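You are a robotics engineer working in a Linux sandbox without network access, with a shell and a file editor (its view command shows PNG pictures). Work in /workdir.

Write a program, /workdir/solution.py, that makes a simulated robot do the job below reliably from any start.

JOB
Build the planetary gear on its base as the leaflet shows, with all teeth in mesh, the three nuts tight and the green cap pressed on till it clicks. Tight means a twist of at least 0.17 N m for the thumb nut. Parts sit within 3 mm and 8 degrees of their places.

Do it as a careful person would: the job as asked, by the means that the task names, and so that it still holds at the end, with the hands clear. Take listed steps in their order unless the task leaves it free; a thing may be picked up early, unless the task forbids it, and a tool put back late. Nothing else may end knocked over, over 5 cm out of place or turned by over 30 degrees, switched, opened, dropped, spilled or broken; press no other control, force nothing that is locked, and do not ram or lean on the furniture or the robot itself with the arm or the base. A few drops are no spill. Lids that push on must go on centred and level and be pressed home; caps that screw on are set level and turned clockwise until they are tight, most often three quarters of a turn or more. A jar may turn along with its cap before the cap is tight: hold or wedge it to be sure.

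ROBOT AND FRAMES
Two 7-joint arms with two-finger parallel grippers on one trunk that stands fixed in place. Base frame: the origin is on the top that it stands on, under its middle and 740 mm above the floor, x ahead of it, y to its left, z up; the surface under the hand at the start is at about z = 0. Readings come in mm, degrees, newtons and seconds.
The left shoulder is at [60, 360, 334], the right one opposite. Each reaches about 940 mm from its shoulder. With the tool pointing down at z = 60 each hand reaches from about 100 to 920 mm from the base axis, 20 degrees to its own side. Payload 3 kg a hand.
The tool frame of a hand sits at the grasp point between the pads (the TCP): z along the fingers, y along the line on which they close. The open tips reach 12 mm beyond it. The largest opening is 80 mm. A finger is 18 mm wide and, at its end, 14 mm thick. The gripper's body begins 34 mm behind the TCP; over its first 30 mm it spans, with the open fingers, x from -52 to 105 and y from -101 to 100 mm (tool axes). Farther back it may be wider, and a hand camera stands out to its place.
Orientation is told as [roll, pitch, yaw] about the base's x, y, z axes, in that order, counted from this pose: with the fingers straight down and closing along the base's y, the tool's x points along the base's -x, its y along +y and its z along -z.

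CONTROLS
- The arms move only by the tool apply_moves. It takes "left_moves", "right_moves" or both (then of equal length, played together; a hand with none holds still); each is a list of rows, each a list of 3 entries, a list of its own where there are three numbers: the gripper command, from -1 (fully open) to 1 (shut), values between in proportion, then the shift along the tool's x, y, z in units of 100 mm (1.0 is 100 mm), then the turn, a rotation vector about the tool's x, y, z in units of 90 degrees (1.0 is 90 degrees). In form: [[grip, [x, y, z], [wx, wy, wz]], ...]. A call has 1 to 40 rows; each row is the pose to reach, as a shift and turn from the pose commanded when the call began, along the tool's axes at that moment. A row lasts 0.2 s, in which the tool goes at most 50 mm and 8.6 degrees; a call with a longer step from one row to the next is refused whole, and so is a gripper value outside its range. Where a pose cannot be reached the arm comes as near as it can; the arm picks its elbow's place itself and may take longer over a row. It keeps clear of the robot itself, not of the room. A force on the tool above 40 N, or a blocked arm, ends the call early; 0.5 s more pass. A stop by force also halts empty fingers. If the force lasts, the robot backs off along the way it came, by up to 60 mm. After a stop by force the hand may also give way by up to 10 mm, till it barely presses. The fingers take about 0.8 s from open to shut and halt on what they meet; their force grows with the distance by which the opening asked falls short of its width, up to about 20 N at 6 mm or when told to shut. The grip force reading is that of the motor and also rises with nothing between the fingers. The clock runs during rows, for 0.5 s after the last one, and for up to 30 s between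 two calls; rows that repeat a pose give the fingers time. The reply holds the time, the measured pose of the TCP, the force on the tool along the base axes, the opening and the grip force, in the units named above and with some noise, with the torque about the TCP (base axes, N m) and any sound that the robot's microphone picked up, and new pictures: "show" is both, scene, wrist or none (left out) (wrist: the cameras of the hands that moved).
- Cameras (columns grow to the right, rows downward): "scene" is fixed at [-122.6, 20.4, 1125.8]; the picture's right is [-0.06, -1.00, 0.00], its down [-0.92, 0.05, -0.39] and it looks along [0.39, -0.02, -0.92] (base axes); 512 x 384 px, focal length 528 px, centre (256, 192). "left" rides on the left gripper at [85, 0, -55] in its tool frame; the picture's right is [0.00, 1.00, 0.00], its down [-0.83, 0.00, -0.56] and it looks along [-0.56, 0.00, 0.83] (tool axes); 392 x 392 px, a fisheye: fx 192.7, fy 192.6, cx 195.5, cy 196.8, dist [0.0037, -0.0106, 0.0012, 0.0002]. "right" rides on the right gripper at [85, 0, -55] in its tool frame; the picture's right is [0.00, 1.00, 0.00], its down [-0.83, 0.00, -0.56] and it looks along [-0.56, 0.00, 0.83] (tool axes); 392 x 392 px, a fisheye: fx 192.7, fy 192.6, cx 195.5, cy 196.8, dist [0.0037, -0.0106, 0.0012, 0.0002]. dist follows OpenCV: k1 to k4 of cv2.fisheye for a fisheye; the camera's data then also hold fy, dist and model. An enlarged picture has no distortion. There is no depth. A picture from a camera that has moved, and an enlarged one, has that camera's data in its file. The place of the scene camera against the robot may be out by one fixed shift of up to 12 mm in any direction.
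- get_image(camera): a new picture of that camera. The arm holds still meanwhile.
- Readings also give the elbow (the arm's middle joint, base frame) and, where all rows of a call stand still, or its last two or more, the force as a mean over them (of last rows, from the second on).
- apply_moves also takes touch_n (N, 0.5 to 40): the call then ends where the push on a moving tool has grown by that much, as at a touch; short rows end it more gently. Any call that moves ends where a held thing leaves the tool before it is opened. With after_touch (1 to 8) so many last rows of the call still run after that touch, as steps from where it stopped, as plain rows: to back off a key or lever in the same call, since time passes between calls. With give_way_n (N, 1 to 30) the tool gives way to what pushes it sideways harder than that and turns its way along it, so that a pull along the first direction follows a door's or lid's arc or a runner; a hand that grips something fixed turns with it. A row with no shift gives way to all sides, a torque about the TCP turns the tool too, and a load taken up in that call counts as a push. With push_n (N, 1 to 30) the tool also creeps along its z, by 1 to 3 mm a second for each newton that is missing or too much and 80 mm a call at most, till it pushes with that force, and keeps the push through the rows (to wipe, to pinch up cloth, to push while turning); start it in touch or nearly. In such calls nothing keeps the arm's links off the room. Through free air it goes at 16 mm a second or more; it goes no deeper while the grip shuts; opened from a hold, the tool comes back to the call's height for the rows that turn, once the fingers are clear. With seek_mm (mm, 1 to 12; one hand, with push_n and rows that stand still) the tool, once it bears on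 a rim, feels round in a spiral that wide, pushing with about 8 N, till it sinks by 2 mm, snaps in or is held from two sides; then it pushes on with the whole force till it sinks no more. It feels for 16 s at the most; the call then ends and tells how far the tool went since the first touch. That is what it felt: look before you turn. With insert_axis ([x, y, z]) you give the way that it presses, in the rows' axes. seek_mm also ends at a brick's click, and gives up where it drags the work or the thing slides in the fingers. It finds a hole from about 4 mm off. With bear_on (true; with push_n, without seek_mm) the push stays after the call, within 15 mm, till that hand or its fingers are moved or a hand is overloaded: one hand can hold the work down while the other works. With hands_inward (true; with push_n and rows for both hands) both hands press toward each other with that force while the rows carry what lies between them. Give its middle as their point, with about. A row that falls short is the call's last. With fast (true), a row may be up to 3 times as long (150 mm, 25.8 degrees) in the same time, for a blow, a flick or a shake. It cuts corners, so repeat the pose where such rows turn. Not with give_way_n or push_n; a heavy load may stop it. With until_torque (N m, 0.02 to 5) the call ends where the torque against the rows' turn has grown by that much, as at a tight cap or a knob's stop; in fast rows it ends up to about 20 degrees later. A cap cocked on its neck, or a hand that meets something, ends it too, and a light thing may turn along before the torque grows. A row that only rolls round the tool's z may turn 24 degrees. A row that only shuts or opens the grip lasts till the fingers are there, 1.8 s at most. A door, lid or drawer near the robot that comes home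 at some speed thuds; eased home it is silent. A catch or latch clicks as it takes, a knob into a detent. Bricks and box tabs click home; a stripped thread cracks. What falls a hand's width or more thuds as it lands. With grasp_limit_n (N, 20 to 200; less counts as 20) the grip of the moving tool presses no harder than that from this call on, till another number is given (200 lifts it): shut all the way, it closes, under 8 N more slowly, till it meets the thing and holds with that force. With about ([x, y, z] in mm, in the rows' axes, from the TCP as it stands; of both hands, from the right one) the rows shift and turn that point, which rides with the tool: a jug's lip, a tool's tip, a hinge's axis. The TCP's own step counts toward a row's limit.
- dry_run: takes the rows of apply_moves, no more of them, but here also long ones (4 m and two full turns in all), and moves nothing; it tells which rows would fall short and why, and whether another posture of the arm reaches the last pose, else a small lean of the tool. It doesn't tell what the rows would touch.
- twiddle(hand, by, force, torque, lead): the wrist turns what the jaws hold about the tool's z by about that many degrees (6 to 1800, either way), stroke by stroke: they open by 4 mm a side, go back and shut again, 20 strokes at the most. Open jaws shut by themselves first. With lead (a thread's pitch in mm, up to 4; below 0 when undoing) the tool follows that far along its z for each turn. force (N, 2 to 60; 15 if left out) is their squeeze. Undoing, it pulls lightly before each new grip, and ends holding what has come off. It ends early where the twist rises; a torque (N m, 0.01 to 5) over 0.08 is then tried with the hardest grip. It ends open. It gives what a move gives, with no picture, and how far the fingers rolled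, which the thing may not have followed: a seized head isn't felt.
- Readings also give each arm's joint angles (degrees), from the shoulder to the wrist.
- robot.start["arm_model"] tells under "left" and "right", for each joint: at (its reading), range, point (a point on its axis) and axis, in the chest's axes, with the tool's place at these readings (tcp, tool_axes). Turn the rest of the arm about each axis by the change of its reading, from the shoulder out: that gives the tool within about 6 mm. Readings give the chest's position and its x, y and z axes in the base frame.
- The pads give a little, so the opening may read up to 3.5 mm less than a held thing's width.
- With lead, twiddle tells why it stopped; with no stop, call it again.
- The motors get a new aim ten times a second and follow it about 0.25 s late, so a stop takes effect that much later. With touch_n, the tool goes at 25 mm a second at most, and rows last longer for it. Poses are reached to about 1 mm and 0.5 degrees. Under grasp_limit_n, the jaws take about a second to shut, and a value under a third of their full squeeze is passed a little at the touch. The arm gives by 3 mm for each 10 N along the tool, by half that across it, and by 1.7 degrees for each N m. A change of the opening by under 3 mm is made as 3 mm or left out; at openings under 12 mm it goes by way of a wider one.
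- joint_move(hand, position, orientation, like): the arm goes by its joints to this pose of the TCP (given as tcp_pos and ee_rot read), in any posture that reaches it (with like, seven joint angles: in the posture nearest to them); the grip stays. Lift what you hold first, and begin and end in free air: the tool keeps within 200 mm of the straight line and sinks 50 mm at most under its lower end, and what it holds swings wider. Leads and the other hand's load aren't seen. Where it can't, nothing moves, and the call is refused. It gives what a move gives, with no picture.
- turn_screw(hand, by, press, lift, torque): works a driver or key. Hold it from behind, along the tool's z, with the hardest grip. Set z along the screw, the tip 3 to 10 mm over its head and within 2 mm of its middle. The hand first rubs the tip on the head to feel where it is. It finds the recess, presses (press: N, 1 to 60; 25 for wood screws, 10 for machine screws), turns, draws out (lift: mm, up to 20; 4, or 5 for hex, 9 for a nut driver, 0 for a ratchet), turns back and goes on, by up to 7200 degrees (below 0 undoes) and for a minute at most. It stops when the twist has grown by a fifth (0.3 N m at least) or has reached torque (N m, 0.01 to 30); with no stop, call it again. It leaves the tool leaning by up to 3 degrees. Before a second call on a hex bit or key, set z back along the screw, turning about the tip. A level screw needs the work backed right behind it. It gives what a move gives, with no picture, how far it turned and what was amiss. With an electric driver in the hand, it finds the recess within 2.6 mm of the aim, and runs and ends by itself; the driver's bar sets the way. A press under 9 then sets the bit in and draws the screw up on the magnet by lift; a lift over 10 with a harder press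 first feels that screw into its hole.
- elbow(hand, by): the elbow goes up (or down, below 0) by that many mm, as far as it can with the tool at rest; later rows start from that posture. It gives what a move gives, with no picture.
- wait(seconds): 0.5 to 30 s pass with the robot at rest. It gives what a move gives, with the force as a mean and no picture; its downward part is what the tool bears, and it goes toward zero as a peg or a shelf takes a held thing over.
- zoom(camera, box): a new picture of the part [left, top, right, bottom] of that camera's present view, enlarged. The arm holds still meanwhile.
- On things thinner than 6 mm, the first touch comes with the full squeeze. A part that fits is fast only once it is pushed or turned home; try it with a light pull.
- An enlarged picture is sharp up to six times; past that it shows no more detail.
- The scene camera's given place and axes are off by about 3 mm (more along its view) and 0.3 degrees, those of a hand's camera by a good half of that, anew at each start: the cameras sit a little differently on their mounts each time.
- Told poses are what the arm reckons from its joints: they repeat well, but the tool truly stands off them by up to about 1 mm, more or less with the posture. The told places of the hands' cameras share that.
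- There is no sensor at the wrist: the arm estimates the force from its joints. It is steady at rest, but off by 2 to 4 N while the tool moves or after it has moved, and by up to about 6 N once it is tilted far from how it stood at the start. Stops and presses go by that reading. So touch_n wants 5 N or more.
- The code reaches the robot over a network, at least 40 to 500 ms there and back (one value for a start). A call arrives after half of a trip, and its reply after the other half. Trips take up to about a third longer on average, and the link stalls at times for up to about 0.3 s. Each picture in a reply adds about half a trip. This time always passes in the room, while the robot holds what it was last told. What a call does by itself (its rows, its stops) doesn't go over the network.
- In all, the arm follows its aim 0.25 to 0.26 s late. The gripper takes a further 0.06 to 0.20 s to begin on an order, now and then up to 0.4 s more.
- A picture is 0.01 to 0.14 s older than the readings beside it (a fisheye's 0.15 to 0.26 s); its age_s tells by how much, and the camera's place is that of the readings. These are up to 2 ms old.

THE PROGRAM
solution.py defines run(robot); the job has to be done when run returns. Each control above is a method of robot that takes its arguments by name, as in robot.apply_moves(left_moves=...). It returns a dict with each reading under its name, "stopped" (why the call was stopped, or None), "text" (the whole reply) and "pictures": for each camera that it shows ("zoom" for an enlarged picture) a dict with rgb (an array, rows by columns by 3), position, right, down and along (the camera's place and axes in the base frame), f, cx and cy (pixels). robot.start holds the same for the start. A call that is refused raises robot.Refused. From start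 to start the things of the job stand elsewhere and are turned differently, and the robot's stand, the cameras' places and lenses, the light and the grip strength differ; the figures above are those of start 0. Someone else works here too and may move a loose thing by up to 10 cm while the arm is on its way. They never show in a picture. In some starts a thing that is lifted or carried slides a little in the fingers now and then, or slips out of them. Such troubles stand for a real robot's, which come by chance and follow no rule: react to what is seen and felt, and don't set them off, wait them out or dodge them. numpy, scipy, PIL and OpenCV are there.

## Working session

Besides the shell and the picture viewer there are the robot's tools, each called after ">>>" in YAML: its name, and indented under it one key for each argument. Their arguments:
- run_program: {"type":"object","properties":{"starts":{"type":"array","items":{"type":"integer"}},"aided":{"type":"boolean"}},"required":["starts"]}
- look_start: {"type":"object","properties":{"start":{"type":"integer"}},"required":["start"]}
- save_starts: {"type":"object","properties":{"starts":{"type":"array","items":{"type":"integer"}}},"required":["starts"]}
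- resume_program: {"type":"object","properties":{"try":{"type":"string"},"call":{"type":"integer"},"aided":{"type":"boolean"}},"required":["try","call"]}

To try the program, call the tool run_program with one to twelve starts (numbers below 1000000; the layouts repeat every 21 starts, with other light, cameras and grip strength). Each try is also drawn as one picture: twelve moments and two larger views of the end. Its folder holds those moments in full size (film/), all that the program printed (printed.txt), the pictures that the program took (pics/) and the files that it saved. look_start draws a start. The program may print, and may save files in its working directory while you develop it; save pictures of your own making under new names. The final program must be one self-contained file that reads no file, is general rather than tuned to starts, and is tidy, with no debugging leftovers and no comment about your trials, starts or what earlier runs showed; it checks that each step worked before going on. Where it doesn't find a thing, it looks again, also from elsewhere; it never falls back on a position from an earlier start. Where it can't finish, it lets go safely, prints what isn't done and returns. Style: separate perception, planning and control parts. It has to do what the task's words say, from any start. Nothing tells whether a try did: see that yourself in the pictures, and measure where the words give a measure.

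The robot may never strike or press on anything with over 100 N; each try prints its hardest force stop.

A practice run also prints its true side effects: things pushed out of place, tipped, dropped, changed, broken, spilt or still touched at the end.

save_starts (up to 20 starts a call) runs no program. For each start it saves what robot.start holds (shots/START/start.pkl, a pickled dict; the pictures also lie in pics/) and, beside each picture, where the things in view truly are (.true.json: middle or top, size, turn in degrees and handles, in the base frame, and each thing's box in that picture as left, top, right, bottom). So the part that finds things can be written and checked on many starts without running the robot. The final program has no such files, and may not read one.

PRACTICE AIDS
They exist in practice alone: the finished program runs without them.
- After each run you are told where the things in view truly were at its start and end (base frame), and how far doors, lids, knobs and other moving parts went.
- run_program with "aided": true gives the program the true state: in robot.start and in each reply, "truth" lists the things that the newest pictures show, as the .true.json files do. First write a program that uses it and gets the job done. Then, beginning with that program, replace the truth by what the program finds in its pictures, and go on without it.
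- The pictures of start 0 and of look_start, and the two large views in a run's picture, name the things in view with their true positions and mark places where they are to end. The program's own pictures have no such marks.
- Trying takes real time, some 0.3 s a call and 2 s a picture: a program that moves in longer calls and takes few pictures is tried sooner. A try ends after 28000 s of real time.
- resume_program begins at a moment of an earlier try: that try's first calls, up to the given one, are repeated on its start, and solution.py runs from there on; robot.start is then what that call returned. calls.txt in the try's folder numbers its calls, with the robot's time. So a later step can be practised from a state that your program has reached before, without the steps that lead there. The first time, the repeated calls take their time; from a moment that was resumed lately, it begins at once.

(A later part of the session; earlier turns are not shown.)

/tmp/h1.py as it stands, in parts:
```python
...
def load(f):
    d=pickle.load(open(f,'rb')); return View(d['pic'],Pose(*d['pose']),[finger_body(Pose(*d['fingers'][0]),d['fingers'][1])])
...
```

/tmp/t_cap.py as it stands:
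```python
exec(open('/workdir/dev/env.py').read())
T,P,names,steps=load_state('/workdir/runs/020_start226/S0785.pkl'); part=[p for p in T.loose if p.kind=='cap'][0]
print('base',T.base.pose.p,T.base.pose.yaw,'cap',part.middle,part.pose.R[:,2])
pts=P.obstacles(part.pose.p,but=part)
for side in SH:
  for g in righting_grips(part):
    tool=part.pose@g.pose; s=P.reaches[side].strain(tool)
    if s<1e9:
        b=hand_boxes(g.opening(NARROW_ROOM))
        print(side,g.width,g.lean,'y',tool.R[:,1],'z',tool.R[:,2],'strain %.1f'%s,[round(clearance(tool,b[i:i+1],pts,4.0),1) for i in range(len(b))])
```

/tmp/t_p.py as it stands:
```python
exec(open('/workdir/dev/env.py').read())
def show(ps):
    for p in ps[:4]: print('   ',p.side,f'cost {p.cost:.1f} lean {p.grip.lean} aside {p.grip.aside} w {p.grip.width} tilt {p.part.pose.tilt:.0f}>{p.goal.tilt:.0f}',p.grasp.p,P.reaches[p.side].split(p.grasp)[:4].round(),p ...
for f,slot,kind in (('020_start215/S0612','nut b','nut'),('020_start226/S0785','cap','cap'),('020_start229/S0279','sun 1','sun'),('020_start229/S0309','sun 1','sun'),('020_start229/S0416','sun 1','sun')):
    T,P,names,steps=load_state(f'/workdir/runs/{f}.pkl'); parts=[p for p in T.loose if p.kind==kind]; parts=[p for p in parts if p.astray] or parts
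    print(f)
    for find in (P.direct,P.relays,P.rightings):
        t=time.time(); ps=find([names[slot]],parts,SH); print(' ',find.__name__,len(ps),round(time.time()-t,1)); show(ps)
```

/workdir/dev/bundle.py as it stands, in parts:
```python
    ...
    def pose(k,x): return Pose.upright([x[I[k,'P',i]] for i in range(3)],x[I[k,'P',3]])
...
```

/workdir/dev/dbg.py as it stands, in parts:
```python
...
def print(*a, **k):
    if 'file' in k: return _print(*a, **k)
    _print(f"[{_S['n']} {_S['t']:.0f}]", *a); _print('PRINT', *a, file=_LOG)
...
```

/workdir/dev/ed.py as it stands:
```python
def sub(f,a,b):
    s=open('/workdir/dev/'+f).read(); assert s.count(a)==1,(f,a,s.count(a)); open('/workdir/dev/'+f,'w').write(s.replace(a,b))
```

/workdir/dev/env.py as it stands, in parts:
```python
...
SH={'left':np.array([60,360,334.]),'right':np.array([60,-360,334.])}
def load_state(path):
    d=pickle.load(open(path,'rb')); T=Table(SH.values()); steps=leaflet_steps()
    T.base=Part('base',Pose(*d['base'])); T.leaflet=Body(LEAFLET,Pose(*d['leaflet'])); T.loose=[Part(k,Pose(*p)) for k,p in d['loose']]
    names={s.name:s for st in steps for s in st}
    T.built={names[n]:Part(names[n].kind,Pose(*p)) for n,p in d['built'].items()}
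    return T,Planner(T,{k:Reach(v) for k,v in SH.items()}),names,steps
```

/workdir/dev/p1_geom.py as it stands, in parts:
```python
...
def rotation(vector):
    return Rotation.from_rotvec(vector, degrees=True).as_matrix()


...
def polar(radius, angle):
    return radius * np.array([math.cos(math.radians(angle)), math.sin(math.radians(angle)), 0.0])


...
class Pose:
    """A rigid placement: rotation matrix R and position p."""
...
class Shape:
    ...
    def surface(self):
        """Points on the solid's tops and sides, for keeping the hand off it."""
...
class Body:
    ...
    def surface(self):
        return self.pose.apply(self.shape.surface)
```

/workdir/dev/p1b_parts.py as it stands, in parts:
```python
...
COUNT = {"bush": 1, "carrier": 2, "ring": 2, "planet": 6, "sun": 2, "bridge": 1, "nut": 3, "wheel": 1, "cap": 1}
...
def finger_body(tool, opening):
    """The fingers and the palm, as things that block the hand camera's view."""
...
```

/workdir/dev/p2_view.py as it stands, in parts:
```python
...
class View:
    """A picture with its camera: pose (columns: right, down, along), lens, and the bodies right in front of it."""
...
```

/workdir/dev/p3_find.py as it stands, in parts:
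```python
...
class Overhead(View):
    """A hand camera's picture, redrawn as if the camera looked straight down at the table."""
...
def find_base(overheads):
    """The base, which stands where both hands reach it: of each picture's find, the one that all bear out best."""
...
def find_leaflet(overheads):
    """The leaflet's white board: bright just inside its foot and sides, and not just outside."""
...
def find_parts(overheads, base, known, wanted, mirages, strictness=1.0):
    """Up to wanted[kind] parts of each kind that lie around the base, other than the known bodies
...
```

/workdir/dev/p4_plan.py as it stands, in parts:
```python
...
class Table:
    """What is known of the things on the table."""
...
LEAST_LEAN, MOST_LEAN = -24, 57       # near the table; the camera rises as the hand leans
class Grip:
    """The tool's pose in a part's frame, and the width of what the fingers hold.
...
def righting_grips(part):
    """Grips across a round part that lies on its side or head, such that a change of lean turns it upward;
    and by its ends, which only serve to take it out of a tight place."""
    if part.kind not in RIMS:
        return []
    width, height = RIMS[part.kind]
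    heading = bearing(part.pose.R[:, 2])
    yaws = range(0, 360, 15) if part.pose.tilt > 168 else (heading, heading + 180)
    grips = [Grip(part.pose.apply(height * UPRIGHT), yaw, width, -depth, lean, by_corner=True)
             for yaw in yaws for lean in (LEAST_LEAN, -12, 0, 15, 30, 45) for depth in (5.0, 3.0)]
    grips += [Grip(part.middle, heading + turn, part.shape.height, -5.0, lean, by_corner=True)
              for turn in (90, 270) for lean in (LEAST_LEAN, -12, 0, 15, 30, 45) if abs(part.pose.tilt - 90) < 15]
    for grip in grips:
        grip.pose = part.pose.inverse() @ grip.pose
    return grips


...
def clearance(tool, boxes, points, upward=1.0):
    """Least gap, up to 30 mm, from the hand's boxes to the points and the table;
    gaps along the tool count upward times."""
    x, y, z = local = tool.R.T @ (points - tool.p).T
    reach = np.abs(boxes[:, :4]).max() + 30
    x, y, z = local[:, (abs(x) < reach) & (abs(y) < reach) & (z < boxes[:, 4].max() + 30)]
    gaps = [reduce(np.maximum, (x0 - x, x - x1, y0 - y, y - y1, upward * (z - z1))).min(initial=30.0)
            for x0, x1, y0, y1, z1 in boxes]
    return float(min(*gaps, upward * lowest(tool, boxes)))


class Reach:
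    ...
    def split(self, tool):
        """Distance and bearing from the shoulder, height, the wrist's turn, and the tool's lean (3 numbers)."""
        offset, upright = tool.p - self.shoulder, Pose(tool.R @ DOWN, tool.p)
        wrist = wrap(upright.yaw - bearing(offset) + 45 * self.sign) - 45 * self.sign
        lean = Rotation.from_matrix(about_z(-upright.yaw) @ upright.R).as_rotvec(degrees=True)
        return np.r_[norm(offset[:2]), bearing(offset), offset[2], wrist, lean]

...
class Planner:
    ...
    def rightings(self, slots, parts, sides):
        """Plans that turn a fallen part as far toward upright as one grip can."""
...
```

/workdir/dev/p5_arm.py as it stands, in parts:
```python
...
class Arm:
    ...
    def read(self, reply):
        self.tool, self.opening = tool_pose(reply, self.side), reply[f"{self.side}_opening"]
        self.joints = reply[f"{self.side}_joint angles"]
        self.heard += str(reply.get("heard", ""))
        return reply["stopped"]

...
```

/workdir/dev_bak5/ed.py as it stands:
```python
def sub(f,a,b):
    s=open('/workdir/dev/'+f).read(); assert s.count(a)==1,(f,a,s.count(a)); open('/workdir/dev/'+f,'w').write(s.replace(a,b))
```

```bash
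cd /workdir/dev; cat > /tmp/e13.py <<'EOF'
from ed import sub
sub('p4_plan.py','''    grips += [Grip(part.middle, heading + turn, part.shape.height, -5.0, lean, by_corner=True)
              for turn in (90, 270) for lean in (LEAST_LEAN, -12, 0, 15, 30, 45) if abs(part.pose.tilt - 90) < 15]
''','''    grips += [Grip(part.middle + polar(shift, heading + 90), heading + turn, part.shape.height, -5.0, lean, by_corner=True)
              for turn in (90, 270) for lean in (LEAST_LEAN, -12, 0, 15, 30) for shift in (0, -7, 7)
              if abs(part.pose.tilt - 90) < 15]
''')
sub('p4_plan.py','''    x, y, z = local = tool.R.T @ (points - tool.p).T
    reach = np.abs(boxes[:, :4]).max() + 30
    x, y, z = local[:, (abs(x) < reach) & (abs(y) < reach) & (z < boxes[:, 4].max() + 30)]
''','''    local, reach = tool.R.T @ (points - tool.p).T, np.abs(boxes[:, :4]).max() + 30
    x, y, z = local[:, (abs(local[0]) < reach) & (abs(local[1]) < reach) & (local[2] < boxes[:, 4].max() + 30)]
''')
EOF
PYTHONPATH=. python3 /tmp/e13.py; cat > /tmp/t_p2.py <<'EOF'
exec(open('/tmp/t_p.py').read().split('for f,slot')[0])
T,P,names,steps=load_state('/workdir/runs/020_start226/S0785.pkl'); parts=[p for p in T.loose if p.kind=='cap']
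t=time.time(); ps=P.rightings([names['cap']],parts,SH); print(len(ps),time.time()-t); show(ps)
T,P,names,steps=load_state('/workdir/runs/020_start229/S0279.pkl'); parts=[p for p in T.loose if p.kind=='sun' and p.astray]
part=parts[0]
for tilt in (133,180):
  for heading in (0,60,120,180,240,300):
    R=rotation(polar(tilt,heading)); pts=part.shape.surface@R.T
    part.pose=Pose(R,np.array([362,-227,0])-[*pts.mean(0)[:2],pts[:,2].min()])
    print(tilt,heading)
    for find in (P.direct,P.relays,P.rightings):
        t=time.time(); ps=find([names['sun 1']],parts,SH); 
        if ps: print(' ',find.__name__,len(ps),round(time.time()-t,1)); show(ps[:1]); break
    if tilt==180: break
EOF
python3 /tmp/t_p2.py
```

```text
0 1.0463197231292725
133 0
  rightings 36 2.3
    right cost 49.1 lean -24 aside 0.0 w 40.5 tilt 133>52 [ 361.99 -224.16   29.53] [331.  24.  30.  66.] [ 471.71 -514.69   25.41] [440. -21.  25.  -0.] low 5.3 55.5
133 60
  rightings 36 2.6
    right cost 47.6 lean -24 aside 0.0 w 40.5 tilt 133>52 [ 359.55 -225.59   31.53] [328.  24.  32. 126.] [ 473.57 -515.39   25.41] [442. -21.  25.  -0.] low 5.0 55.5
133 120
  rightings 36 2.1
    right cost 48.8 lean 45 aside 0.0 w 40.5 tilt 133>64 [ 361.43 -227.33   31.75] [329.  24.  32.   6.] [ 433.38 -142.32   26.22] [432.  30.  26.  31.] low 0.0 55.5
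133 180
  rightings 36 2.3
    left cost 52.7 lean -24 aside 0.0 w 40.5 tilt 133>52 [ 361.99 -229.83   29.53] [663. -63.  30. -27.] [452.02 473.16  25.41] [408.  16.  25.   0.] low 5.3 55.5
133 240
  rightings 36 2.6
    right cost 49.8 lean -24 aside 0.0 w 40.5 tilt 133>52 [ 364.45 -228.43   29.53] [332.  23.  30. -53.] [ 471.7  -514.7    25.41] [440. -21.  25.   0.] low 5.3 55.5
133 300
  rightings 36 2.6
    right cost 52.6 lean -12 aside 0.0 w 40.5 tilt 133>64 [ 364.54 -225.53   28.51] [333.  24.  29.   6.] [ 511.16 -473.09   25.41] [465. -14.  25.  -0.] low 2.5 55.5
180 0
  rightings 36 2.9
    right cost 70.9 lean -24 aside 0.0 w 40.5 tilt 180>99 [ 361.94 -227.     29.52] [330.  24.  30. 156.] [ 472.42 -514.97   25.41] [441. -21.  25.   0.] low 3.2 55.5
```

```bash
cd /workdir/dev; cat /tmp/t_sv.py; cat /tmp/t_b.py; cat dbg.py; sed -n 1,400p mock.py
```

```text
exec(open('/workdir/dev/env.py').read())
for run in sorted(glob.glob('/workdir/runs/01[6-9]*')):
  S=sorted(glob.glob(run+'/S*.pkl'))
  if not S: continue
  T,P,names,steps=load_state(S[0]); tops=[]
  for f in sorted(glob.glob(run+'/L*_survey.pkl'))[:2]:
    d=pickle.load(open(f,'rb'))
    pic={k:v for k,v in d['pic'].items() if v is not None}
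    tops.append(Overhead(View(pic,Pose(*d['pose']),[finger_body(Pose(*d['fingers'][0]),d['fingers'][1])]),T.columns))
  base=find_base(tops); leaf=find_leaflet(tops)
  parts=find_parts(tops,base,[leaf],COUNT,[])
  err=[min(norm(p.pose.p-q.pose.p) for q in T.loose if q.kind==p.kind) for p in parts]
  print(run,len(parts),len(T.loose),np.round(max(err),1),base.pose.p-T.base.pose.p,leaf.pose.p-T.leaflet.pose.p)
p2=find_parts(tops,base,[leaf],COUNT,[p for p in parts if p.kind in('carrier','nut')][::2]); print([p.kind for p in p2])
exec(open('/workdir/dev/env.py').read())
cols=Table(SH.values()).columns; ims=[]
for run in sorted(glob.glob('/workdir/runs/01[6-9]*')+glob.glob('/workdir/runs/02*')):
  tops=[];out=[]
  for f in sorted(glob.glob(run+'/L*_survey.pkl'))[:2]:
    d=pickle.load(open(f,'rb'))
    pic={k:v for k,v in d['pic'].items() if v is not None}
    top=Overhead(View(pic,Pose(*d['pose']),[finger_body(Pose(*d['fingers'][0]),d['fingers'][1])]),cols)
    s,b=top.by_outline("base", turns_about(UPRIGHT, 12, 3)); out.append(f'{s:.2f} {b.pose.p[:2].round()} {b.pose.yaw:.0f}')
    if '211' in run: ims.append(draw(top,[b],k=2))
  if out: print(run,out)
sheet(ims,1)


# ---- development wrapper ----
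import pickle as _pk, traceback as _tb, time as _time
np.set_printoptions(precision=2, suppress=True, linewidth=170)
_LOG = open('log.txt', 'w', buffering=1)
_S = {'n': 0, 't': 0.0, 'k': 0, 'job': None}
def _log(*a): print(f"[{_S['n']} {_S['t']:.0f}]", *a, file=_LOG)
_print = print; _T0 = _time.time()
def print(*a, **k):
    if 'file' in k: return _print(*a, **k)
    _print(f"[{_S['n']} {_S['t']:.0f}]", *a); _print('PRINT', *a, file=_LOG)
class _Proxy:
    def __init__(s, r): s._r = r; s.start = r.start; s.Refused = r.Refused
    def __getattr__(s, name):
        f = getattr(s._r, name)
        def call(**kw):
            _S['n'] += 1
            r = f(**kw)
            if r.get('time'): _S['t'] = r['time']
            if r.get('truth'): _S['truth'] = r['truth']
            side = kw.get('hand') or ('left' if 'left_moves' in kw else 'right' if 'right_moves' in kw else None)
            o = {k: v for k, v in kw.items() if not k.endswith('_moves')}
            if name == 'dry_run':
                if 'fall short' in r['text']: _log('  dry', side, r['text'][:260].replace('\n', ' '))
            elif side and side + '_tcp_pos' in r:
                extra = [l for l in r['text'].split('\n') if not l.startswith(('left_', 'right_', 'time', 'chest', 'left joints', 'right joints', 'stopped'))]
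                _log(' ', name[:5], side[0], len(kw.get(side + '_moves', [])), o or '', r[side + '_tcp_pos'], r[side + '_ee_rot'], 'F', r[side + '_ft_force'], 'T', r[side + '_torque'], 'o', r[side + '_opening'], 'q', [round(q) for q in r[side + '_joint angles']], (r['stopped'] or '')[:70 if 'touch_n' in kw else 200], ' | '.join(extra)[:400])
            else: _log(' ', name, o)
            return r
        return call
def _P(p): return (p.R.copy(), p.p.copy())
def _pose_text(p): return f"{p.p} yaw {p.yaw:.1f} tilt {p.tilt:.1f}"
def _kind(b): return getattr(b, 'kind', None)
def _shot(name, view, before, bodies, others):
    _S['k'] += 1
    tag = f"L{_S['n']:04d}_{name}"
    pic = dict(rgb=view.rgb, f=view.focal[0], fy=view.focal[1], cx=view.centre[0] + .5, cy=view.centre[1] + .5, dist=view.distortion, model='fisheye' if view.distortion is not None else None)
    _pk.dump(dict(pic=pic, pose=_P(view.pose), before=before, after=[(b.kind, _P(b.pose)) for b in bodies], fingers=view.fingers), open(tag + '.pkl', 'wb'))
    k = 2
    im = cv2.resize((255 * (view.rgb / 255.) ** .75).astype(np.uint8), None, fx=k, fy=k, interpolation=cv2.INTER_CUBIC)
    for i, b in enumerate(bodies):
        for x, y in view.project(b.pose.apply(visible_edges(view, b, list(bodies) + list(others))[0])):
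            cv2.circle(im, (int(((x + .5) * k - .5) * 8), int(((y + .5) * k - .5) * 8)), 7, ((0, 255, 0), (255, 0, 255), (0, 255, 255))[i % 3], -1, cv2.LINE_AA, 3)
    cv2.putText(im, tag, (5, 22), 0, .7, (255, 255, 255), 2)
    cv2.imwrite(tag + '.jpg', im[..., ::-1], [cv2.IMWRITE_JPEG_QUALITY, 88])
def _wrap(cls, name):
    def deco(g):
        f = getattr(cls, name)
        setattr(cls, name, lambda *a, **k: g(f, *a, **k))
    return deco
@_wrap(Camera, 'look')
def _(f, self, *a, **k):
    view = f(self, *a, **k); _S['view'] = view; arm = _S['job'].arms[self.side]
    view.fingers = (_P(arm.tool), arm.opening)
    return view
@_wrap(Overhead, '__init__')
def _(f, self, view, blockers):
    _shot('survey', view, [], [], []); f(self, view, blockers)
_NAMES = {'bush': 'bush', 'planet': 'planet gear', 'sun': 'sun', 'nut': 'nut', 'cap': 'cap', 'wheel': 'wheel', 'carrier': 'carrier', 'bridge': 'bridge', 'ring': 'ring'}
def _truth(kind, at, radius=130):
    t = _S.get('truth') or []
    t = t['things'] if isinstance(t, dict) else t
    return [(x['centre'], x['size'], x['yaw'], x['tilt']) for x in t if _NAMES[kind] in x['name'] and norm(np.array(x['centre'][:2]) - at[:2]) < radius]
_lf = locate_fallen
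def locate_fallen(views, part, others, span):
    before = [(b.kind, _P(b.pose)) for b in [part] + [o for o in others if _kind(o)]]; old = part.middle; t0 = _time.process_time()
    r = _lf(views, part, others, span)
    _log('HUNT', part.kind, span, f'support {r:.2f} cpu {_time.process_time() - t0:.0f}', 'middle', part.middle, _pose_text(part.pose), 'moved', part.middle - old, 'TRUTH', _truth(part.kind, old))
    for i, view in enumerate(views): _shot(f'hunt{i}_{span:.0f}_{part.kind}', view, before, [part], others)
    return r
_hn = height_of_nut
def height_of_nut(*a):
    r = _hn(*a); _log('NUT GAP', round(r, 2)); return r
@_wrap(Job, 'survey')
def _(f, self):
    f(self); t = self.table
    _log('SURVEY base', _pose_text(t.base.pose), 'leaflet', t.leaflet and t.leaflet.pose.p, [(p.kind, p.pose.p[:2].round().tolist(), round(p.pose.yaw)) for p in t.loose], 'doubtful', [p.kind for p in t.loose if p.doubtful], 'astray', [p.kind for p in t.loose if p.astray])
_ll = locate_loose
def locate_loose(view, part, others, *a, **k):
    before = [(b.kind, _P(b.pose)) for b in [part] + [o for o in others if _kind(o)]]; old = part.pose
    r = _ll(view, part, others, *a, **k)
    _log('SIGHT', part.kind, f'support {r:.2f}', _pose_text(part.pose), 'moved', part.pose.p - old.p)
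    _shot('sight_' + part.kind, view, before, [part], others); return r
_lh = locate_held
def locate_held(view, part, tool):
    old = tool.inverse() @ part.pose; _S['heldbefore'] = (part.kind, _P(part.pose))
    r = _lh(view, part, tool); d = tool.inverse() @ part.pose
    _log('   HELD', part.kind, f'{r[0]:.2f}', 'SLID' if r[1] else '', 'shift', d.p - old.p, 'turn', Rotation.from_matrix(d.R @ old.R.T).as_rotvec(degrees=True))
    _S['heldpart'] = part
    return r
_lg = locate_gear
def locate_gear(view, base, built, others, *a, **k):
    t = _S['job'].table; bodies = [base] + list(built); old = {b: b.pose for b in bodies}; t0 = _time.process_time()
    support = _lg(view, base, built, others, *a, **k); part = _S.pop('heldpart', None)
    _log('GEAR', f'cpu {_time.process_time() - t0:.1f} base {support[base]:.2f}', base.pose.p, f'yaw {base.pose.yaw:.2f} tilt {base.pose.tilt:.2f}', 'moved', base.pose.p - old[base].p)
    text = []
    for slot, p in t.built.items():
        if support[p] > 0:
            loc = (base.pose.inverse() @ p.pose).p - slot.pose.p
            text.append(f"{slot.name.replace('planet ', 'p')} {support[p]:.2f} ({loc[0]:.1f},{loc[1]:.1f}) {t.turn_of(slot):.1f}")
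    if text: _log('      ', ' | '.join(text))
    before = [(b.kind, _P(old[b])) for b in bodies] + ([_S['heldbefore']] if part else [])
    _shot(('held_' + part.kind) if part else 'check', view, before, bodies + ([part] if part else []), others)
    return support
@_wrap(Job, 'choose')
def _(f, self, *a, **k):
    p = f(self, *a, **k)
    if p:
        R = self.arms[p.side].reach
        _log('PLAN', p.slot.name if p.slot else 'relay ' + p.part.kind, p.side, f'cost {p.cost:.1f} lean {p.grip.lean} tilt {p.part.pose.tilt:.0f}>{p.goal.tilt:.0f}', p.grasp.p, R.split(p.grasp)[:4].round(), '->', p.release.p, R.split(p.release)[:4].round())
    else: _log('PLAN none')
    return p
@_wrap(Job, 'lower')
def _(f, self, arm, seat, *a, **k):
    _log('SEAT', seat.p, Rotation.from_matrix(seat.R @ DOWN).as_euler('xyz', degrees=True))
    r = f(self, arm, seat, *a, **k); _log('LOWER short', np.round(r, 2), 'off', arm.tool.p - seat.p); return r
def _dump(job):
    t = job.table
    held = job.held and (job.held[0].side, t.loose.index(job.held[1]), (_P(job.held[2].pose), job.held[2].width, job.held[2].lean), _P(job.held[3]))
    _pk.dump(dict(n=_S['n'], arms={s: dict(aim=_P(a.aim), tool=_P(a.tool), grip=a.grip, opening=a.opening, model=a.model, joints=a.joints, mount=_P(a.camera.mount), sample=dict(a.camera.sample), shoulder=a.reach.shoulder) for s, a in job.arms.items()},
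                  base=_P(t.base.pose), leaflet=t.leaflet and _P(t.leaflet.pose), loose=[(p.kind, _P(p.pose)) for p in t.loose], built={s.name: _P(p.pose) for s, p in t.built.items()}, parked=job.parked, stands={'a': _P(job.stand)}, held=held),
             open(f"S{_S['n']:04d}.pkl", 'wb'))
@_wrap(Job, 'fill')
def _(f, self, slots):
    _dump(self); _log('=== FILL', [s.name for s in slots], 'WALL', round((_time.time() - _T0) / 60, 1), 'cpu', round(_time.process_time()))
    if STOP_AT and slots[0].name.startswith(STOP_AT): raise SystemExit
    f(self, slots)
def _restore(robot, path):
    d = _pk.load(open(path, 'rb')); job = Job.__new__(Job); job.arms = {}; _S['n'] = d['n']
    for s, a in d['arms'].items():
        arm = job.arms[s] = Arm.__new__(Arm); cam = arm.camera = Camera.__new__(Camera)
        arm.robot = cam.robot = robot; arm.side = cam.side = s
        arm.aim, arm.tool, arm.grip, arm.opening, arm.reach = Pose(*a['aim']), Pose(*a['tool']), a['grip'], a['opening'], Reach(a['shoulder'])
        cam.mount, cam.sample = Pose(*a['mount']), a['sample']
        arm.model = a.get('model') or _pk.load(open('/workdir/shots/9/start.pkl', 'rb'))['arm_model'][s]; arm.joints = robot.start[s + '_joint angles']; arm.heard = ''; arm.lately = arm.tool
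    _A = Arm; globals()['Arm'] = lambda r, s: job.arms[s]
    job.__init__(robot); globals()['Arm'] = _A
    t = job.table; t.base = Part('base', Pose(*d['base'])); t.leaflet = Body(LEAFLET, Pose(*d['leaflet']))
    t.loose = [Part(k, Pose(*p)) for k, p in d['loose']]
    names = {s.name: s for step in job.steps for s in step}
    t.built = {names[n]: Part(names[n].kind, Pose(*p)) for n, p in d['built'].items()}
    job.parked, job.stand = d['parked'], Pose(*list(d['stands'].values())[0]); job.stand.p[2] = 2.0
    return job
@_wrap(Job, '__init__')
def _(f, self, robot):
    _S['job'] = self; f(self, robot)
    _log('MOUNT', {s: a.camera.mount.p for s, a in self.arms.items()})
_run = run
def run(robot):
    robot = _Proxy(robot)
    try:
        if RESUME:
            job = _restore(robot, RESUME)
            if 'experiment' in globals(): experiment(job, robot)
            else:
                for step in job.steps:
                    if any(slot not in job.table.built for slot in step): job.work_through(step)
                job.withdraw()
        else: _run(robot)
    except SystemExit: print('stopped for practice')
    except Exception: print(_tb.format_exc())
# offline run of the job's control flow with truth in place of the cameras
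exec(open('/workdir/dev/env.py').read())
import argparse,traceback
ap=argparse.ArgumentParser(); ap.add_argument('layouts',type=int,nargs='+'); ap.add_argument('--slip',type=float,default=0); ap.add_argument('--seed',type=int,default=0); ap.add_argument('--tumble',type=float,default=.3); ap.add_argument('-v',action='store_true'); A=ap.parse_args()
LAY=pickle.load(open('/workdir/dev/layouts.pkl','rb'))
START=pickle.load(open('/workdir/shots/0/start.pkl','rb'))
def say(*a):
    if A.v: print('   ',*a,flush=True)
class Robot:
    class Refused(Exception): pass
    def __init__(s,lay,rng):
        s.start=START; s.rng=rng; s.tool={k:tool_pose(START,k) for k in SH}; s.open={k:80. for k in SH}; s.held=None; s.t=0; s.calls=0; s.worst=(99,'')
        s.base=Part('base',Pose(*lay['base'])); s.leaflet=Body(LEAFLET,Pose(*lay['leaflet'])); s.parts=[Part(k,Pose(*p)) for k,p in lay['loose']]; s.job=None; s.slip_in=None
    def reply(s,stopped=None,**more):
        r=dict(stopped=stopped,text='',time=s.t,**more)
        for k in SH:
            r[k+'_tcp_pos']=s.tool[k].p.tolist(); r[k+'_ee_rot']=Rotation.from_matrix(s.tool[k].R@DOWN).as_euler('xyz',degrees=True).tolist(); r[k+'_opening']=s.open[k]; r[k+'_joint angles']=[0,0,20,0,0,0,s.roll if hasattr(s,'roll') else 0]
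        return r
    def land(s,part,tumble):
        others=[s.base]+[p for p in s.parts if p is not part]; m=part.middle
        if tumble:
            tilt={'bush':[0,90],'carrier':[15,25],'ring':[10],'bridge':[12],'planet':[20,141,180],'sun':[25,127],'nut':[90,180],'wheel':[90,180],'cap':[90,180]}[part.kind]
            R=rotation(polar(s.rng.choice(tilt),s.rng.uniform(0,360)))@about_z(part.pose.yaw)
        else:
            t=part.pose.tilt; rests={'planet':[(100,0),(181,141)],'sun':[(75,0),(181,127)],'nut':[(65,0),(125,90),(181,180)],'wheel':[(30,0),(110,53),(181,180)],'cap':[(35,0),(115,90),(181,180)],'bush':[(70,0),(110,90),(181,0)]}.get(part.kind,[(181,0)])
            new=next(v for lim,v in rests if t<lim)
            R=rotation(polar(new,bearing(part.pose.R[:,2])+90))@about_z(part.pose.yaw)
        part.pose=Pose(R,m-R@(part.shape.height/2*UPRIGHT)); g=Ground(others,m,130); part.pose=part.pose.raised(-g.gap(part))
        if part.pose.tilt<1: part.pose=Pose.upright(part.pose.p,part.pose.yaw)
        say('landed',part.kind,part.middle.round(),'tilt',round(part.pose.tilt))
    def apply_moves(s,**kw):
        side='left' if 'left_moves' in kw else 'right'; rows=kw[side+'_moves']; s.calls+=1; s.t+=1+.2*len(rows)
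        assert 1<=len(rows)<=40; start=last=s.job.arms[side].aim
        for n,(g,p,w) in enumerate(rows):
            assert -1<=g<=1,g
            pose=start@Pose(rotation(np.array(w)*90),np.array(p)*100); d,a=last.apart(pose)
            roll=d<1 and abs((last.R.T@pose.R)[2,2]-1)<1e-6
            assert d<=50 and a<=(24 if roll else 8.6),(d,a)
            last=s.tool[side]=pose
            if s.held and s.held[0]==side:
                part=s.held[1]; part.pose=pose@s.held[2]
                if g<1:
                    slot=getattr(s,'slot',None)
                    if not(slot and part.kind=='nut'):
                        if not slot: s.land(part,False)
                        else: part.pose=Pose.upright([*part.pose.p[:2],s.job.table.goal(slot).p[2]],part.pose.yaw)
                    else: part.pose=s.job.table.goal(slot)
                    s.held=None
                elif s.slip_in is not None and d>10:
                    s.slip_in-=1
                    if s.slip_in<0:
                        s.slip_in=s.held=None; s.open[side]=0; say('SLIP',part.kind,part.middle.round()); s.land(part,s.rng.random()<A.tumble); return s.reply('the held thing left the tool')
            if g<1: s.open[side]=40*(1-g)
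            elif not s.held and s.open[side]>0:
                plan=s.plan; true=min([p for p in s.parts if p.kind==plan.part.kind],key=lambda p:norm(p.middle-plan.part.middle))
                if s.job.held and s.job.held[1].kind=='nut' or norm(true.middle-plan.part.middle)<4 and pose.apart(plan.grasp)[0]<3:
                    if s.job.held: true=min([p for p in s.parts if p.kind=='nut'],key=lambda p:norm(p.middle-pose.p))
                    elif s.rng.random()<A.slip: s.slip_in=s.rng.integers(1,12)
                    else: s.slip_in=None
                    s.held=(side,true,pose.inverse()@true.pose); s.open[side]=plan.grip.width-1
                else: s.open[side]=0
            if d>8:
                pts=surface_of([s.base,s.leaflet]+[p for p in s.parts if not(s.held and p is s.held[1]) and norm(p.pose.p-pose.p)<300]+s.job.table.columns)
                c=clearance(pose,hand_boxes(s.open[side]),pts)
                if c<1: say('CLOSE',round(c,1),s.what,side,pose.p.round(),'tilt',round(Pose(pose.R@DOWN,pose.p).tilt),'row',n,len(rows),'from',start.p.round(),[f.name for f in traceback.extract_stack()[-9:-2]],min([(clearance(pose,hand_boxes(s.open[side]),b.surface),getattr(b,'kind','?'),b.pose.p.round().tolist()) for b in [s.base,s.leaflet]+s.parts if not(s.held and b is s.held[1])]))
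                if c<s.worst[0]: s.worst=(round(c,1),s.what,pose.p.round())
            if 'touch_n' in kw and s.held and s.held[1].kind=='nut' and getattr(s,'slot',None) and s.held[1].pose.p[2]<86: return s.reply('touch')
        return s.reply('torque' if 'until_torque' in kw else None,heard='click' if 'push_n' in kw else '')
    def dry_run(s,**kw): return dict(text='')
    def joint_move(s,**kw): return s.reply()
def cam_init(self,robot,side):
    self.robot,self.side,self.sample=robot,side,START['pictures'][side]; self.mount=tool_pose(START,side).inverse()@camera_pose(self.sample)
Camera.__init__=cam_init
def cam_look(self,tool,opening,points=None):
    if points is not None: self.box_around(tool,points)
    R.t+=.6; return self.view(tool,opening)
Camera.look=cam_look
Overhead=lambda view,blockers:view
find_base=lambda o:Part('base',R.base.pose)
find_leaflet=lambda o:R.leaflet
def find_parts(o,base,known,wanted,mirages,strictness=1):
    out=[]
    for k in SEARCH_ORDER:
        c=[p for p in R.parts if p.kind==k and p.pose.p[2]<45 and not(norm((p.pose.p-base.pose.p)[:2])<80) and not any(getattr(b,'kind','')==k and norm(b.middle-p.middle)<8 for b in known)]
        out+=[Part(k,Pose.upright(p.middle*[1,1,0],p.pose.yaw)) for p in c[:wanted[k]]]
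    return out
def twin(part,others=()): return min([p for p in R.parts if p.kind==part.kind],key=lambda p:norm((p.middle-part.middle)[:2])+999*any(getattr(b,'kind','')==p.kind and norm(b.middle-p.middle)<8 for b in others))
def locate_loose(view,part,others):
    t=twin(part)
    if norm(t.middle-part.middle)>12 or not t.upright: return .3
    part.pose=t.pose; return .9
def locate_fallen(views,part,others,span):
    t=twin(part,others); say('hunt',part.kind,span,len(views),[v.pose.p.round() for v in views])
    if norm((t.middle-part.middle)[:2])>span: return .2
    part.pose=t.pose; return .8
def locate_held(view,part,tool): part.pose=R.held[1].pose; return .9,False
def locate_gear(view,base,built,others,doubt=2.5): return {b:.9 for b in [base,*built]}
height_of_nut=lambda *a:0.
Arm.roll_room=lambda self:np.array([-140.,140.])
def wrap_(name,g):
    f=getattr(Job,name); setattr(Job,name,lambda *a,**k:g(f,*a,**k))
def _init(f,self,robot): R.job=self; R.what='start'; f(self,robot)
wrap_('__init__',_init)
def _grasp(f,self,arm,plan):
    R.plan=plan; R.slot=None; R.what=plan.slot.name if plan.slot else 'relay '+plan.part.kind; R.log.append(R.what if not plan.slot else '')
    say(R.what,plan.side,f'cost {plan.cost:.1f} lean {plan.grip.lean} part tilt {plan.part.pose.tilt:.0f} -> {plan.goal.tilt:.0f}',plan.grasp.p.round(),plan.release.p.round()); f(self,arm,plan)
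wrap_('grasp',_grasp)
def _insert(f,self,plan):
    R.slot=plan.slot
    try: return f(self,plan)
    except Trouble: R.slot=None; raise
wrap_('insert',_insert)
for s in A.layouts:
    R=Robot(LAY[s],np.random.default_rng(A.seed*100+s)); R.log=[]; t0=time.time(); print('== layout',s,flush=True)
    try: run(R)
    except Exception: traceback.print_exc()
    print(f'   sim {R.t:.0f}s calls {R.calls} cpu {time.time()-t0:.0f} worst',R.worst,[l for l in R.log if l],flush=True)
```

```bash
cd /workdir/dev; python3 /tmp/t_cap.py | grep ' 15.3 ' | cut -c1-170
```

```text
left 15.3 -24 y [0.94 0.34 0.  ] z [ 0.14 -0.38 -0.91] strain 6.8 [9.8, 23.5, 30.0, 30.0, 30.0, -3.7, 10.3, 6.0, 27.9]
left 15.3 -24 y [0.94 0.34 0.  ] z [ 0.14 -0.38 -0.91] strain 6.6 [3.4, 22.1, 30.0, 30.0, 30.0, -6.4, 7.5, -0.4, 22.8]
left 15.3 -12 y [0.94 0.34 0.  ] z [ 0.07 -0.2  -0.98] strain 2.9 [1.8, 0.4, 30.0, 30.0, 30.0, -2.0, 8.7, 8.4, 25.4]
left 15.3 -12 y [0.94 0.34 0.  ] z [ 0.07 -0.2  -0.98] strain 3.1 [8.7, 4.6, 30.0, 30.0, 30.0, 1.8, 12.6, 11.8, 30.0]
left 15.3 -12 y [0.94 0.34 0.  ] z [ 0.07 -0.2  -0.98] strain 2.7 [-5.0, -3.5, 30.0, 30.0, 30.0, -6.4, 6.7, 1.5, 20.3]
left 15.3 0 y [0.94 0.34 0.  ] z [-0.  0. -1.] strain 0.0 [-9.8, -11.2, 30.0, 30.0, 30.0, -0.8, 5.6, 9.0, 24.1]
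left 15.3 0 y [0.94 0.34 0.  ] z [-0.  0. -1.] strain 0.0 [-2.8, -7.2, 30.0, 30.0, 30.0, 2.6, 8.9, 13.2, 28.7]
left 15.3 0 y [0.94 0.34 0.  ] z [-0.  0. -1.] strain 0.0 [-16.8, -12.8, 30.0, 30.0, 30.0, -6.4, 4.4, 2.8, 19.6]
left 15.3 15 y [0.94 0.34 0.  ] z [-0.09  0.24 -0.97] strain 2.0 [-20.0, -12.9, 30.0, 30.0, -4.3, 0.2, 4.3, 9.0, 15.8]
left 15.3 15 y [0.94 0.34 0.  ] z [-0.09  0.24 -0.97] strain 2.0 [-19.9, -12.9, 30.0, 30.0, -2.7, 3.5, 4.4, 13.8, 18.5]
left 15.3 15 y [0.94 0.34 0.  ] z [-0.09  0.24 -0.97] strain 2.0 [-20.0, -12.5, 30.0, 30.0, -4.3, -6.4, -2.2, 3.6, 12.4]
left 15.3 30 y [0.94 0.34 0.  ] z [-0.17  0.47 -0.87] strain 4.1 [-19.9, -13.0, 30.0, 30.0, -30.6, -3.7, -8.2, 8.6, 7.3]
left 15.3 30 y [0.94 0.34 0.  ] z [-0.17  0.47 -0.87] strain 4.1 [-20.0, -13.0, 30.0, 30.0, -26.8, 1.5, -2.8, 12.4, 9.8]
left 15.3 30 y [0.94 0.34 0.  ] z [-0.17  0.47 -0.87] strain 4.1 [-20.0, -12.9, 30.0, 30.0, -33.6, -6.8, -10.5, 3.7, 3.8]
right 15.3 -24 y [-0.94 -0.34 -0.  ] z [-0.14  0.38 -0.91] strain 4.0 [-20.0, 25.5, -10.5, -5.0, -22.9, 9.0, 10.3, 0.6, -3.2]
right 15.3 -24 y [-0.94 -0.34 -0.  ] z [-0.14  0.38 -0.91] strain 4.0 [-20.0, 25.5, -11.3, -5.0, -18.2, 13.4, 13.6, 3.8, 2.7]
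right 15.3 -24 y [-0.94 -0.34 -0.  ] z [-0.14  0.38 -0.91] strain 4.0 [-19.9, 25.5, -11.6, -4.9, -22.9, 3.9, 7.4, -5.8, -8.7]
right 15.3 -12 y [-0.94 -0.34 -0.  ] z [-0.07  0.2  -0.98] strain 2.0 [-20.0, 27.2, -11.7, -0.8, 3.6, 9.0, 17.1, -0.0, 4.4]
right 15.3 -12 y [-0.94 -0.34 -0.  ] z [-0.07  0.2  -0.98] strain 2.0 [-18.4, 30.0, -11.7, -0.8, 3.3, 13.7, 21.0, 3.4, 4.4]
right 15.3 -12 y [-0.94 -0.34 -0.  ] z [-0.07  0.2  -0.98] strain 2.0 [-20.0, 25.5, -11.5, -0.3, 3.3, 3.5, 13.4, -6.4, 0.3]
right 15.3 0 y [-0.94 -0.34 -0.  ] z [-0.  0. -1.] strain 0.1 [-9.8, 30.0, -11.3, 12.7, 30.0, 9.0, 24.1, -0.8, 5.6]
right 15.3 0 y [-0.94 -0.34 -0.  ] z [-0.  0. -1.] strain 0.1 [-2.8, 30.0, -11.7, 15.2, 30.0, 13.2, 28.7, 2.6, 8.9]
right 15.3 0 y [-0.94 -0.34 -0.  ] z [-0.  0. -1.] strain 0.1 [-16.8, 30.0, -11.7, 10.9, 30.0, 2.8, 19.6, -6.4, 4.4]
right 15.3 15 y [-0.94 -0.34 -0.  ] z [ 0.09 -0.24 -0.97] strain 3.3 [3.9, 30.0, 3.2, 21.4, 30.0, 7.8, 26.8, -2.4, 9.2]
right 15.3 15 y [-0.94 -0.34 -0.  ] z [ 0.09 -0.24 -0.97] strain 3.4 [10.7, 30.0, 4.3, 25.9, 30.0, 11.2, 30.0, 1.8, 12.9]
right 15.3 15 y [-0.94 -0.34 -0.  ] z [ 0.09 -0.24 -0.97] strain 3.2 [-2.8, 30.0, 3.1, 17.6, 30.0, 1.1, 22.3, -6.4, 6.7]
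right 15.3 30 y [-0.94 -0.34 -0.  ] z [ 0.17 -0.47 -0.87] strain 6.5 [13.5, 30.0, 30.0, 30.0, 27.7, 8.4, 30.0, -4.5, 10.7]
right 15.3 30 y [-0.94 -0.34 -0.  ] z [ 0.17 -0.47 -0.87] strain 6.6 [21.0, 30.0, 30.0, 30.0, 24.6, 15.3, 30.0, 1.6, 15.2]
right 15.3 30 y [-0.94 -0.34 -0.  ] z [ 0.17 -0.47 -0.87] strain 6.4 [7.4, 30.0, 20.9, 30.0, 30.0, -0.9, 23.1, -6.4, 7.6]
```

```bash
cd /workdir/dev; sed -i "s#glob.glob('/workdir/runs/01\[6-9\]\*')):#glob.glob('/workdir/runs/01[6-9]*')+glob.glob('/workdir/runs/02*')):#" /tmp/t_sv.py; cat > /tmp/t_sv2.py <<'EOF'
exec(open('/workdir/dev/env.py').read())
cols=Table(SH.values()).columns
for run in sorted(glob.glob('/workdir/runs/01[6-9]*')+glob.glob('/workdir/runs/02*')):
  tops=[]
  for f in sorted(glob.glob(run+'/L*_survey.pkl'))[:2]:
    d=pickle.load(open(f,'rb'))
    pic={k:v for k,v in d['pic'].items() if v is not None}
    tops.append(Overhead(View(pic,Pose(*d['pose']),[finger_body(Pose(*d['fingers'][0]),d['fingers'][1])]),cols))
  if len(tops)<2: continue
  t0=time.time(); base=find_base(tops); t1=time.time()-t0; leaf=find_leaflet(tops)
  parts=find_parts(tops,base,[leaf],COUNT,[]) if base and leaf else []
  S=sorted(glob.glob(run+'/S*.pkl')); ref=load_state(S[0])[0].base.pose if S else None
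  print(run,len(parts),base and (base.pose.p.round(),round(base.pose.yaw)),ref and (ref.p.round(),round(ref.yaw)),round(t1,1),flush=True)
EOF
python3 /tmp/t_sv2.py
```

```text
/workdir/runs/016_start13 19 (array([295.,  -7.,   2.]), 0) (array([295.,  -9.,   2.]), 0) 1.4
/workdir/runs/016_start14 19 (array([295., -11.,   2.]), 0) None 1.1
/workdir/runs/017_start25 19 (array([ 293., -108.,    2.]), 0) (array([ 295., -110.,    1.]), 0) 1.2
/workdir/runs/017_start29 19 (array([ 293., -113.,    2.]), 0) (array([ 294., -110.,    2.]), 0) 1.0
/workdir/runs/017_start31 19 (array([295.,  -8.,   2.]), 0) (array([296., -10.,   2.]), 0) 1.2
/workdir/runs/017_start39 19 (array([295.,  -9.,   2.]), 0) (array([295., -10.,   1.]), 0) 1.4
/workdir/runs/018_start48 19 (array([294., -12.,   2.]), 0) (array([295., -10.,   2.]), 0) 1.1
/workdir/runs/019_start105 19 (array([295., -10.,   2.]), 0) (array([294., -11.,   2.]), 0) 2.0
/workdir/runs/019_start108 19 (array([293.,  -9.,   2.]), 0) (array([295., -10.,   2.]), 0) 2.0
/workdir/runs/019_start114 19 (array([294.,  90.,   2.]), 0) (array([295.,  90.,   2.]), 0) 1.7
/workdir/runs/019_start120 19 (array([294.,  -8.,   2.]), 0) (array([295.,  -9.,   2.]), 0) 1.8
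/workdir/runs/020_start211 19 (array([294.,  -7.,   2.]), 0) None 1.8
/workdir/runs/020_start214 19 (array([ 297., -110.,    2.]), 0) (array([ 295., -110.,    2.]), 0) 1.8
/workdir/runs/020_start215 19 (array([295.,  -9.,   2.]), 0) (array([295., -10.,   2.]), 0) 1.9
/workdir/runs/020_start217 19 (array([297.,  -8.,   2.]), 0) (array([295., -10.,   2.]), 0) 1.7
/workdir/runs/020_start218 19 (array([ 293., -110.,    2.]), 0) (array([ 294., -110.,    2.]), 0) 1.8
/workdir/runs/020_start221 19 (array([ 294., -111.,    2.]), 0) (array([ 295., -109.,    2.]), 0) 1.8
/workdir/runs/020_start226 19 (array([295.,  -8.,   2.]), 0) (array([295.,  -9.,   2.]), 0) 1.6
/workdir/runs/020_start227 19 (array([295., -10.,   2.]), 0) (array([295., -10.,   2.]), 0) 1.6
/workdir/runs/020_start229 19 (array([295., -11.,   2.]), 0) (array([295., -10.,   2.]), 0) 1.6
```

```bash
cd /workdir/dev; cat > /tmp/e14.py <<'EOF'
from ed import sub
sub('p4_plan.py','''    grips += [Grip(part.middle + polar(shift, heading + 90), heading + turn, part.shape.height, -5.0, lean, by_corner=True)
              for turn in (90, 270) for lean in (LEAST_LEAN, -12, 0, 15, 30) for shift in (0, -7, 7)
              if abs(part.pose.tilt - 90) < 15]
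''','''    grips += [Grip(part.middle + polar(9 * np.sign(lean), yaw), yaw, part.shape.height, -5.0, lean, by_corner=True)
              for yaw in (heading + 90, heading - 90) for lean in (LEAST_LEAN, -12, 0, 15, 30)
              if abs(part.pose.tilt - 90) < 15]
''')
EOF
PYTHONPATH=. python3 /tmp/e14.py; python3 /tmp/t_p2.py | head -6; (python3 mock.py 1 2 5 12 14 20 > /tmp/mock_a.txt 2>&1 &) ; python3 mock.py 0 3 4 6 7 8 --slip 0.25 --tumble 0.5 > /tmp/mock_b.txt 2>&1; cat /tmp/mock_a.txt /tmp/mock_b.txt
```

```text
9 1.923342227935791
    left cost 60.3 lean -12 aside 0.0 w 15.3 tilt 91>91 [298.5  102.26  18.32] [351. -47.  18. -23.] [413.2  111.74  21.22] [432. -35.  21.  30.] low 0.0 30.3
    left cost 60.8 lean -12 aside 0.0 w 15.3 tilt 91>91 [298.5  102.26  18.32] [351. -47.  18. -23.] [453.08 390.65  21.22] [394.   4.  21.  -0.] low 0.0 30.3
    left cost 60.8 lean -12 aside 0.0 w 15.3 tilt 91>91 [298.5  102.26  18.32] [351. -47.  18. -23.] [454.12 394.08  21.22] [396.   5.  21. -31.] low 0.0 30.3
    left cost 66.7 lean -12 aside 10 w 15.3 tilt 91>91 [307.91 105.65  18.32] [355. -46.  18. -24.] [413.2  111.74  21.22] [432. -35.  21.  30.] low 0.0 50.3
133 0
== layout 1
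The gear is built.
   sim 1133s calls 436 cpu 25 worst (3.5, 'carrier 1', array([285.,   9.,  60.])) ['relay planet', 'relay planet', 'relay planet', 'relay planet']
Traceback (most recent call last):
  File "/workdir/dev/mock.py", line 114, in <module>
    R=Robot(LAY[s],np.random.default_rng(A.seed*100+s)); R.log=[]; t0=time.time(); print('== layout',s,flush=True)
            ~~~^^^
KeyError: 2
== layout 0
Trouble: the left arm was stopped: the held thing left the tool.
Trouble: the left arm was stopped: the held thing left the tool.
Trouble: the left arm was stopped: the held thing left the tool.
Trouble: the right arm was stopped: the held thing left the tool.
Trouble: the left arm was stopped: the held thing left the tool.
The gear is built.
   sim 1378s calls 532 cpu 42 worst (3.5, 'carrier 1', array([286.,   8.,  60.])) ['relay planet', 'relay planet', 'relay planet', 'relay planet', 'relay planet', 'relay planet', 'relay planet']
Traceback (most recent call last):
  File "/workdir/dev/mock.py", line 114, in <module>
    R=Robot(LAY[s],np.random.default_rng(A.seed*100+s)); R.log=[]; t0=time.time(); print('== layout',s,flush=True)
            ~~~^^^
KeyError: 3
```

```bash
cd /workdir/dev; python3 - <<'EOF'
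import pickle
L=pickle.load(open('layouts.pkl','rb')); print(sorted(L), {k:len(v['loose']) for k,v in L.items()})
EOF
ls /workdir/shots; ls /workdir/shots/2 /workdir/shots/2/pics 2>/dev/null; grep -l layouts.pkl *.py /tmp/*.py
```

```text
[0, 1, 4, 8, 9, 10, 13, 14, 18] {0: 19, 1: 19, 9: 19, 13: 19, 14: 19, 4: 19, 8: 19, 10: 19, 18: 19}
0
1
10
11
12
13
14
15
16
17
18
19
2
3
4
5
6
7
8
9
/workdir/shots/2:
pics
start.pkl

/workdir/shots/2/pics:
000_left.json
000_left.png
000_left.true.json
000_right.json
000_right.png
000_right.true.json
000_scene.json
000_scene.png
000_scene.true.json
mock.py
/tmp/lay.py
```

```bash
cd /workdir/dev; cat /tmp/lay.py; head -c 1500 /workdir/shots/2/pics/000_scene.true.json; for r in /workdir/runs/0{16,17,18,19,20}*; do echo $r $(ls $r/S*.pkl 2>/dev/null | head -1); done
```

```text
exec(open('/workdir/dev/env.py').read())
import re,ast
out={}
for r in sorted(glob.glob('/workdir/runs/01[2-9]*')):
    try: L=[l for l in open(r+'/log.txt') if 'SURVEY' in l]
    except OSError: continue
    if not L: continue
    m=re.search(r'base \[(.*?)\] yaw (\S+).*leaflet \[(.*?)\] (\[.*\])',L[0]); f=lambda t:np.array([float(x) for x in t.split()])
    loose=ast.literal_eval(m[4])
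    if len(loose)!=19: print(r,'only',len(loose)); continue
    s=int(re.findall(r'start(\d+)',r)[0])%21; b=f(m[1]); b[2]=BASE_FEET
    P=lambda p:(p.R,p.p)
    out[s]=dict(base=P(Pose.upright(b,float(m[2]))),leaflet=P(LEAFLET_LEAN.shifted(f(m[3])-[0,0,4])),loose=[(k,P(Pose.upright([*p,0],y))) for k,p,y in loose])
    print(r,s,b,[p for k,p,y in loose if k=='nut'])
pickle.dump(out,open('/workdir/dev/layouts.pkl','wb')); print(sorted(out))
{"time_s": 0.0, "things": [{"name": "bronze bush", "centre": [549.0, 283.0, 5.0], "size": [28.0, 28.0, 9.0], "yaw": -95.0, "tilt": 0, "foot_top_z": [0.0, 9.0], "box": [113, 142, 124, 153]}, {"name": "planet carrier", "centre": [389.0, 189.0, 11.0], "size": [81.0, 72.0, 22.0], "yaw": -99.0, "tilt": 0, "foot_top_z": [0.0, 22.0], "box": [151, 179, 183, 209]}, {"name": "ring gear", "centre": [161.0, 212.0, 13.0], "size": [147.0, 150.0, 25.0], "yaw": -89.0, "tilt": 0, "foot_top_z": [0.0, 25.0], "box": [150, 254, 215, 317]}, {"name": "planet gear", "centre": [179.0, 355.0, 9.0], "size": [41.0, 41.0, 18.0], "yaw": -126.0, "tilt": 0, "foot_top_z": [0.0, 18.0], "box": [109, 286, 127, 303]}, {"name": "planet gear", "centre": [282.0, 293.0, 9.0], "size": [41.0, 41.0, 18.0], "yaw": -60.0, "tilt": 0, "foot_top_z": [0.0, 18.0], "box": [126, 237, 144, 254]}, {"name": "planet gear", "centre": [285.0, 458.0, 9.0], "size": [41.0, 41.0, 18.0], "yaw": -124.0, "tilt": 0, "foot_top_z": [0.0, 18.0], "box": [59, 255, 77, 272]}, {"name": "sun gear", "centre": [283.0, 190.0, 12.0], "size": [41.0, 41.0, 25.0], "yaw": -88.0, "tilt": 0, "foot_top_z": [0.0, 25.0], "box": [168, 226, 185, 243]}, {"name": "planet carrier", "centre": [425.0, -157.0, 11.0], "size": [81.0, 72.0, 22.0], "yaw": -103.0, "tilt": 0, "foot_top_z": [0.0, 22.0], "box": [278, 133, 309, 160]}, {"name":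 "ring gear", "centre": [252.0, -228.0, 13.0], "size": [147.0, 150.0, 25.0], "yaw": -70.0, "tilt": 0, "foot_top_z": [0.0, 25.0], "box": [3/workdir/runs/016_start10
/workdir/runs/016_start13 /workdir/runs/016_start13/S0010.pkl
/workdir/runs/016_start14
/workdir/runs/016_start16
/workdir/runs/016_start2
/workdir/runs/016_start3
/workdir/runs/016_start4
/workdir/runs/016_start6
/workdir/runs/016_start7
/workdir/runs/017_start25 /workdir/runs/017_start25/S0010.pkl
/workdir/runs/017_start29 /workdir/runs/017_start29/S0010.pkl
/workdir/runs/017_start31 /workdir/runs/017_start31/S0010.pkl
/workdir/runs/017_start39 /workdir/runs/017_start39/S0010.pkl
/workdir/runs/018_start48 /workdir/runs/018_start48/S0009.pkl
/workdir/runs/019_start105 /workdir/runs/019_start105/S0010.pkl
/workdir/runs/019_start108 /workdir/runs/019_start108/S0010.pkl
/workdir/runs/019_start114 /workdir/runs/019_start114/S0011.pkl
/workdir/runs/019_start120 /workdir/runs/019_start120/S0010.pkl
/workdir/runs/020_start211
/workdir/runs/020_start214 /workdir/runs/020_start214/S0010.pkl
/workdir/runs/020_start215 /workdir/runs/020_start215/S0011.pkl
/workdir/runs/020_start217 /workdir/runs/020_start217/S0009.pkl
/workdir/runs/020_start218 /workdir/runs/020_start218/S0010.pkl
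/workdir/runs/020_start221 /workdir/runs/020_start221/S0010.pkl
/workdir/runs/020_start226 /workdir/runs/020_start226/S0009.pkl
/workdir/runs/020_start227 /workdir/runs/020_start227/S0011.pkl
/workdir/runs/020_start229 /workdir/runs/020_start229/S0009.pkl
```

>>> save_starts:
  starts: [20]

```text
shots/20: start.pkl, pics/000_scene.true.json, pics/000_right.true.json, pics/000_left.true.json
```

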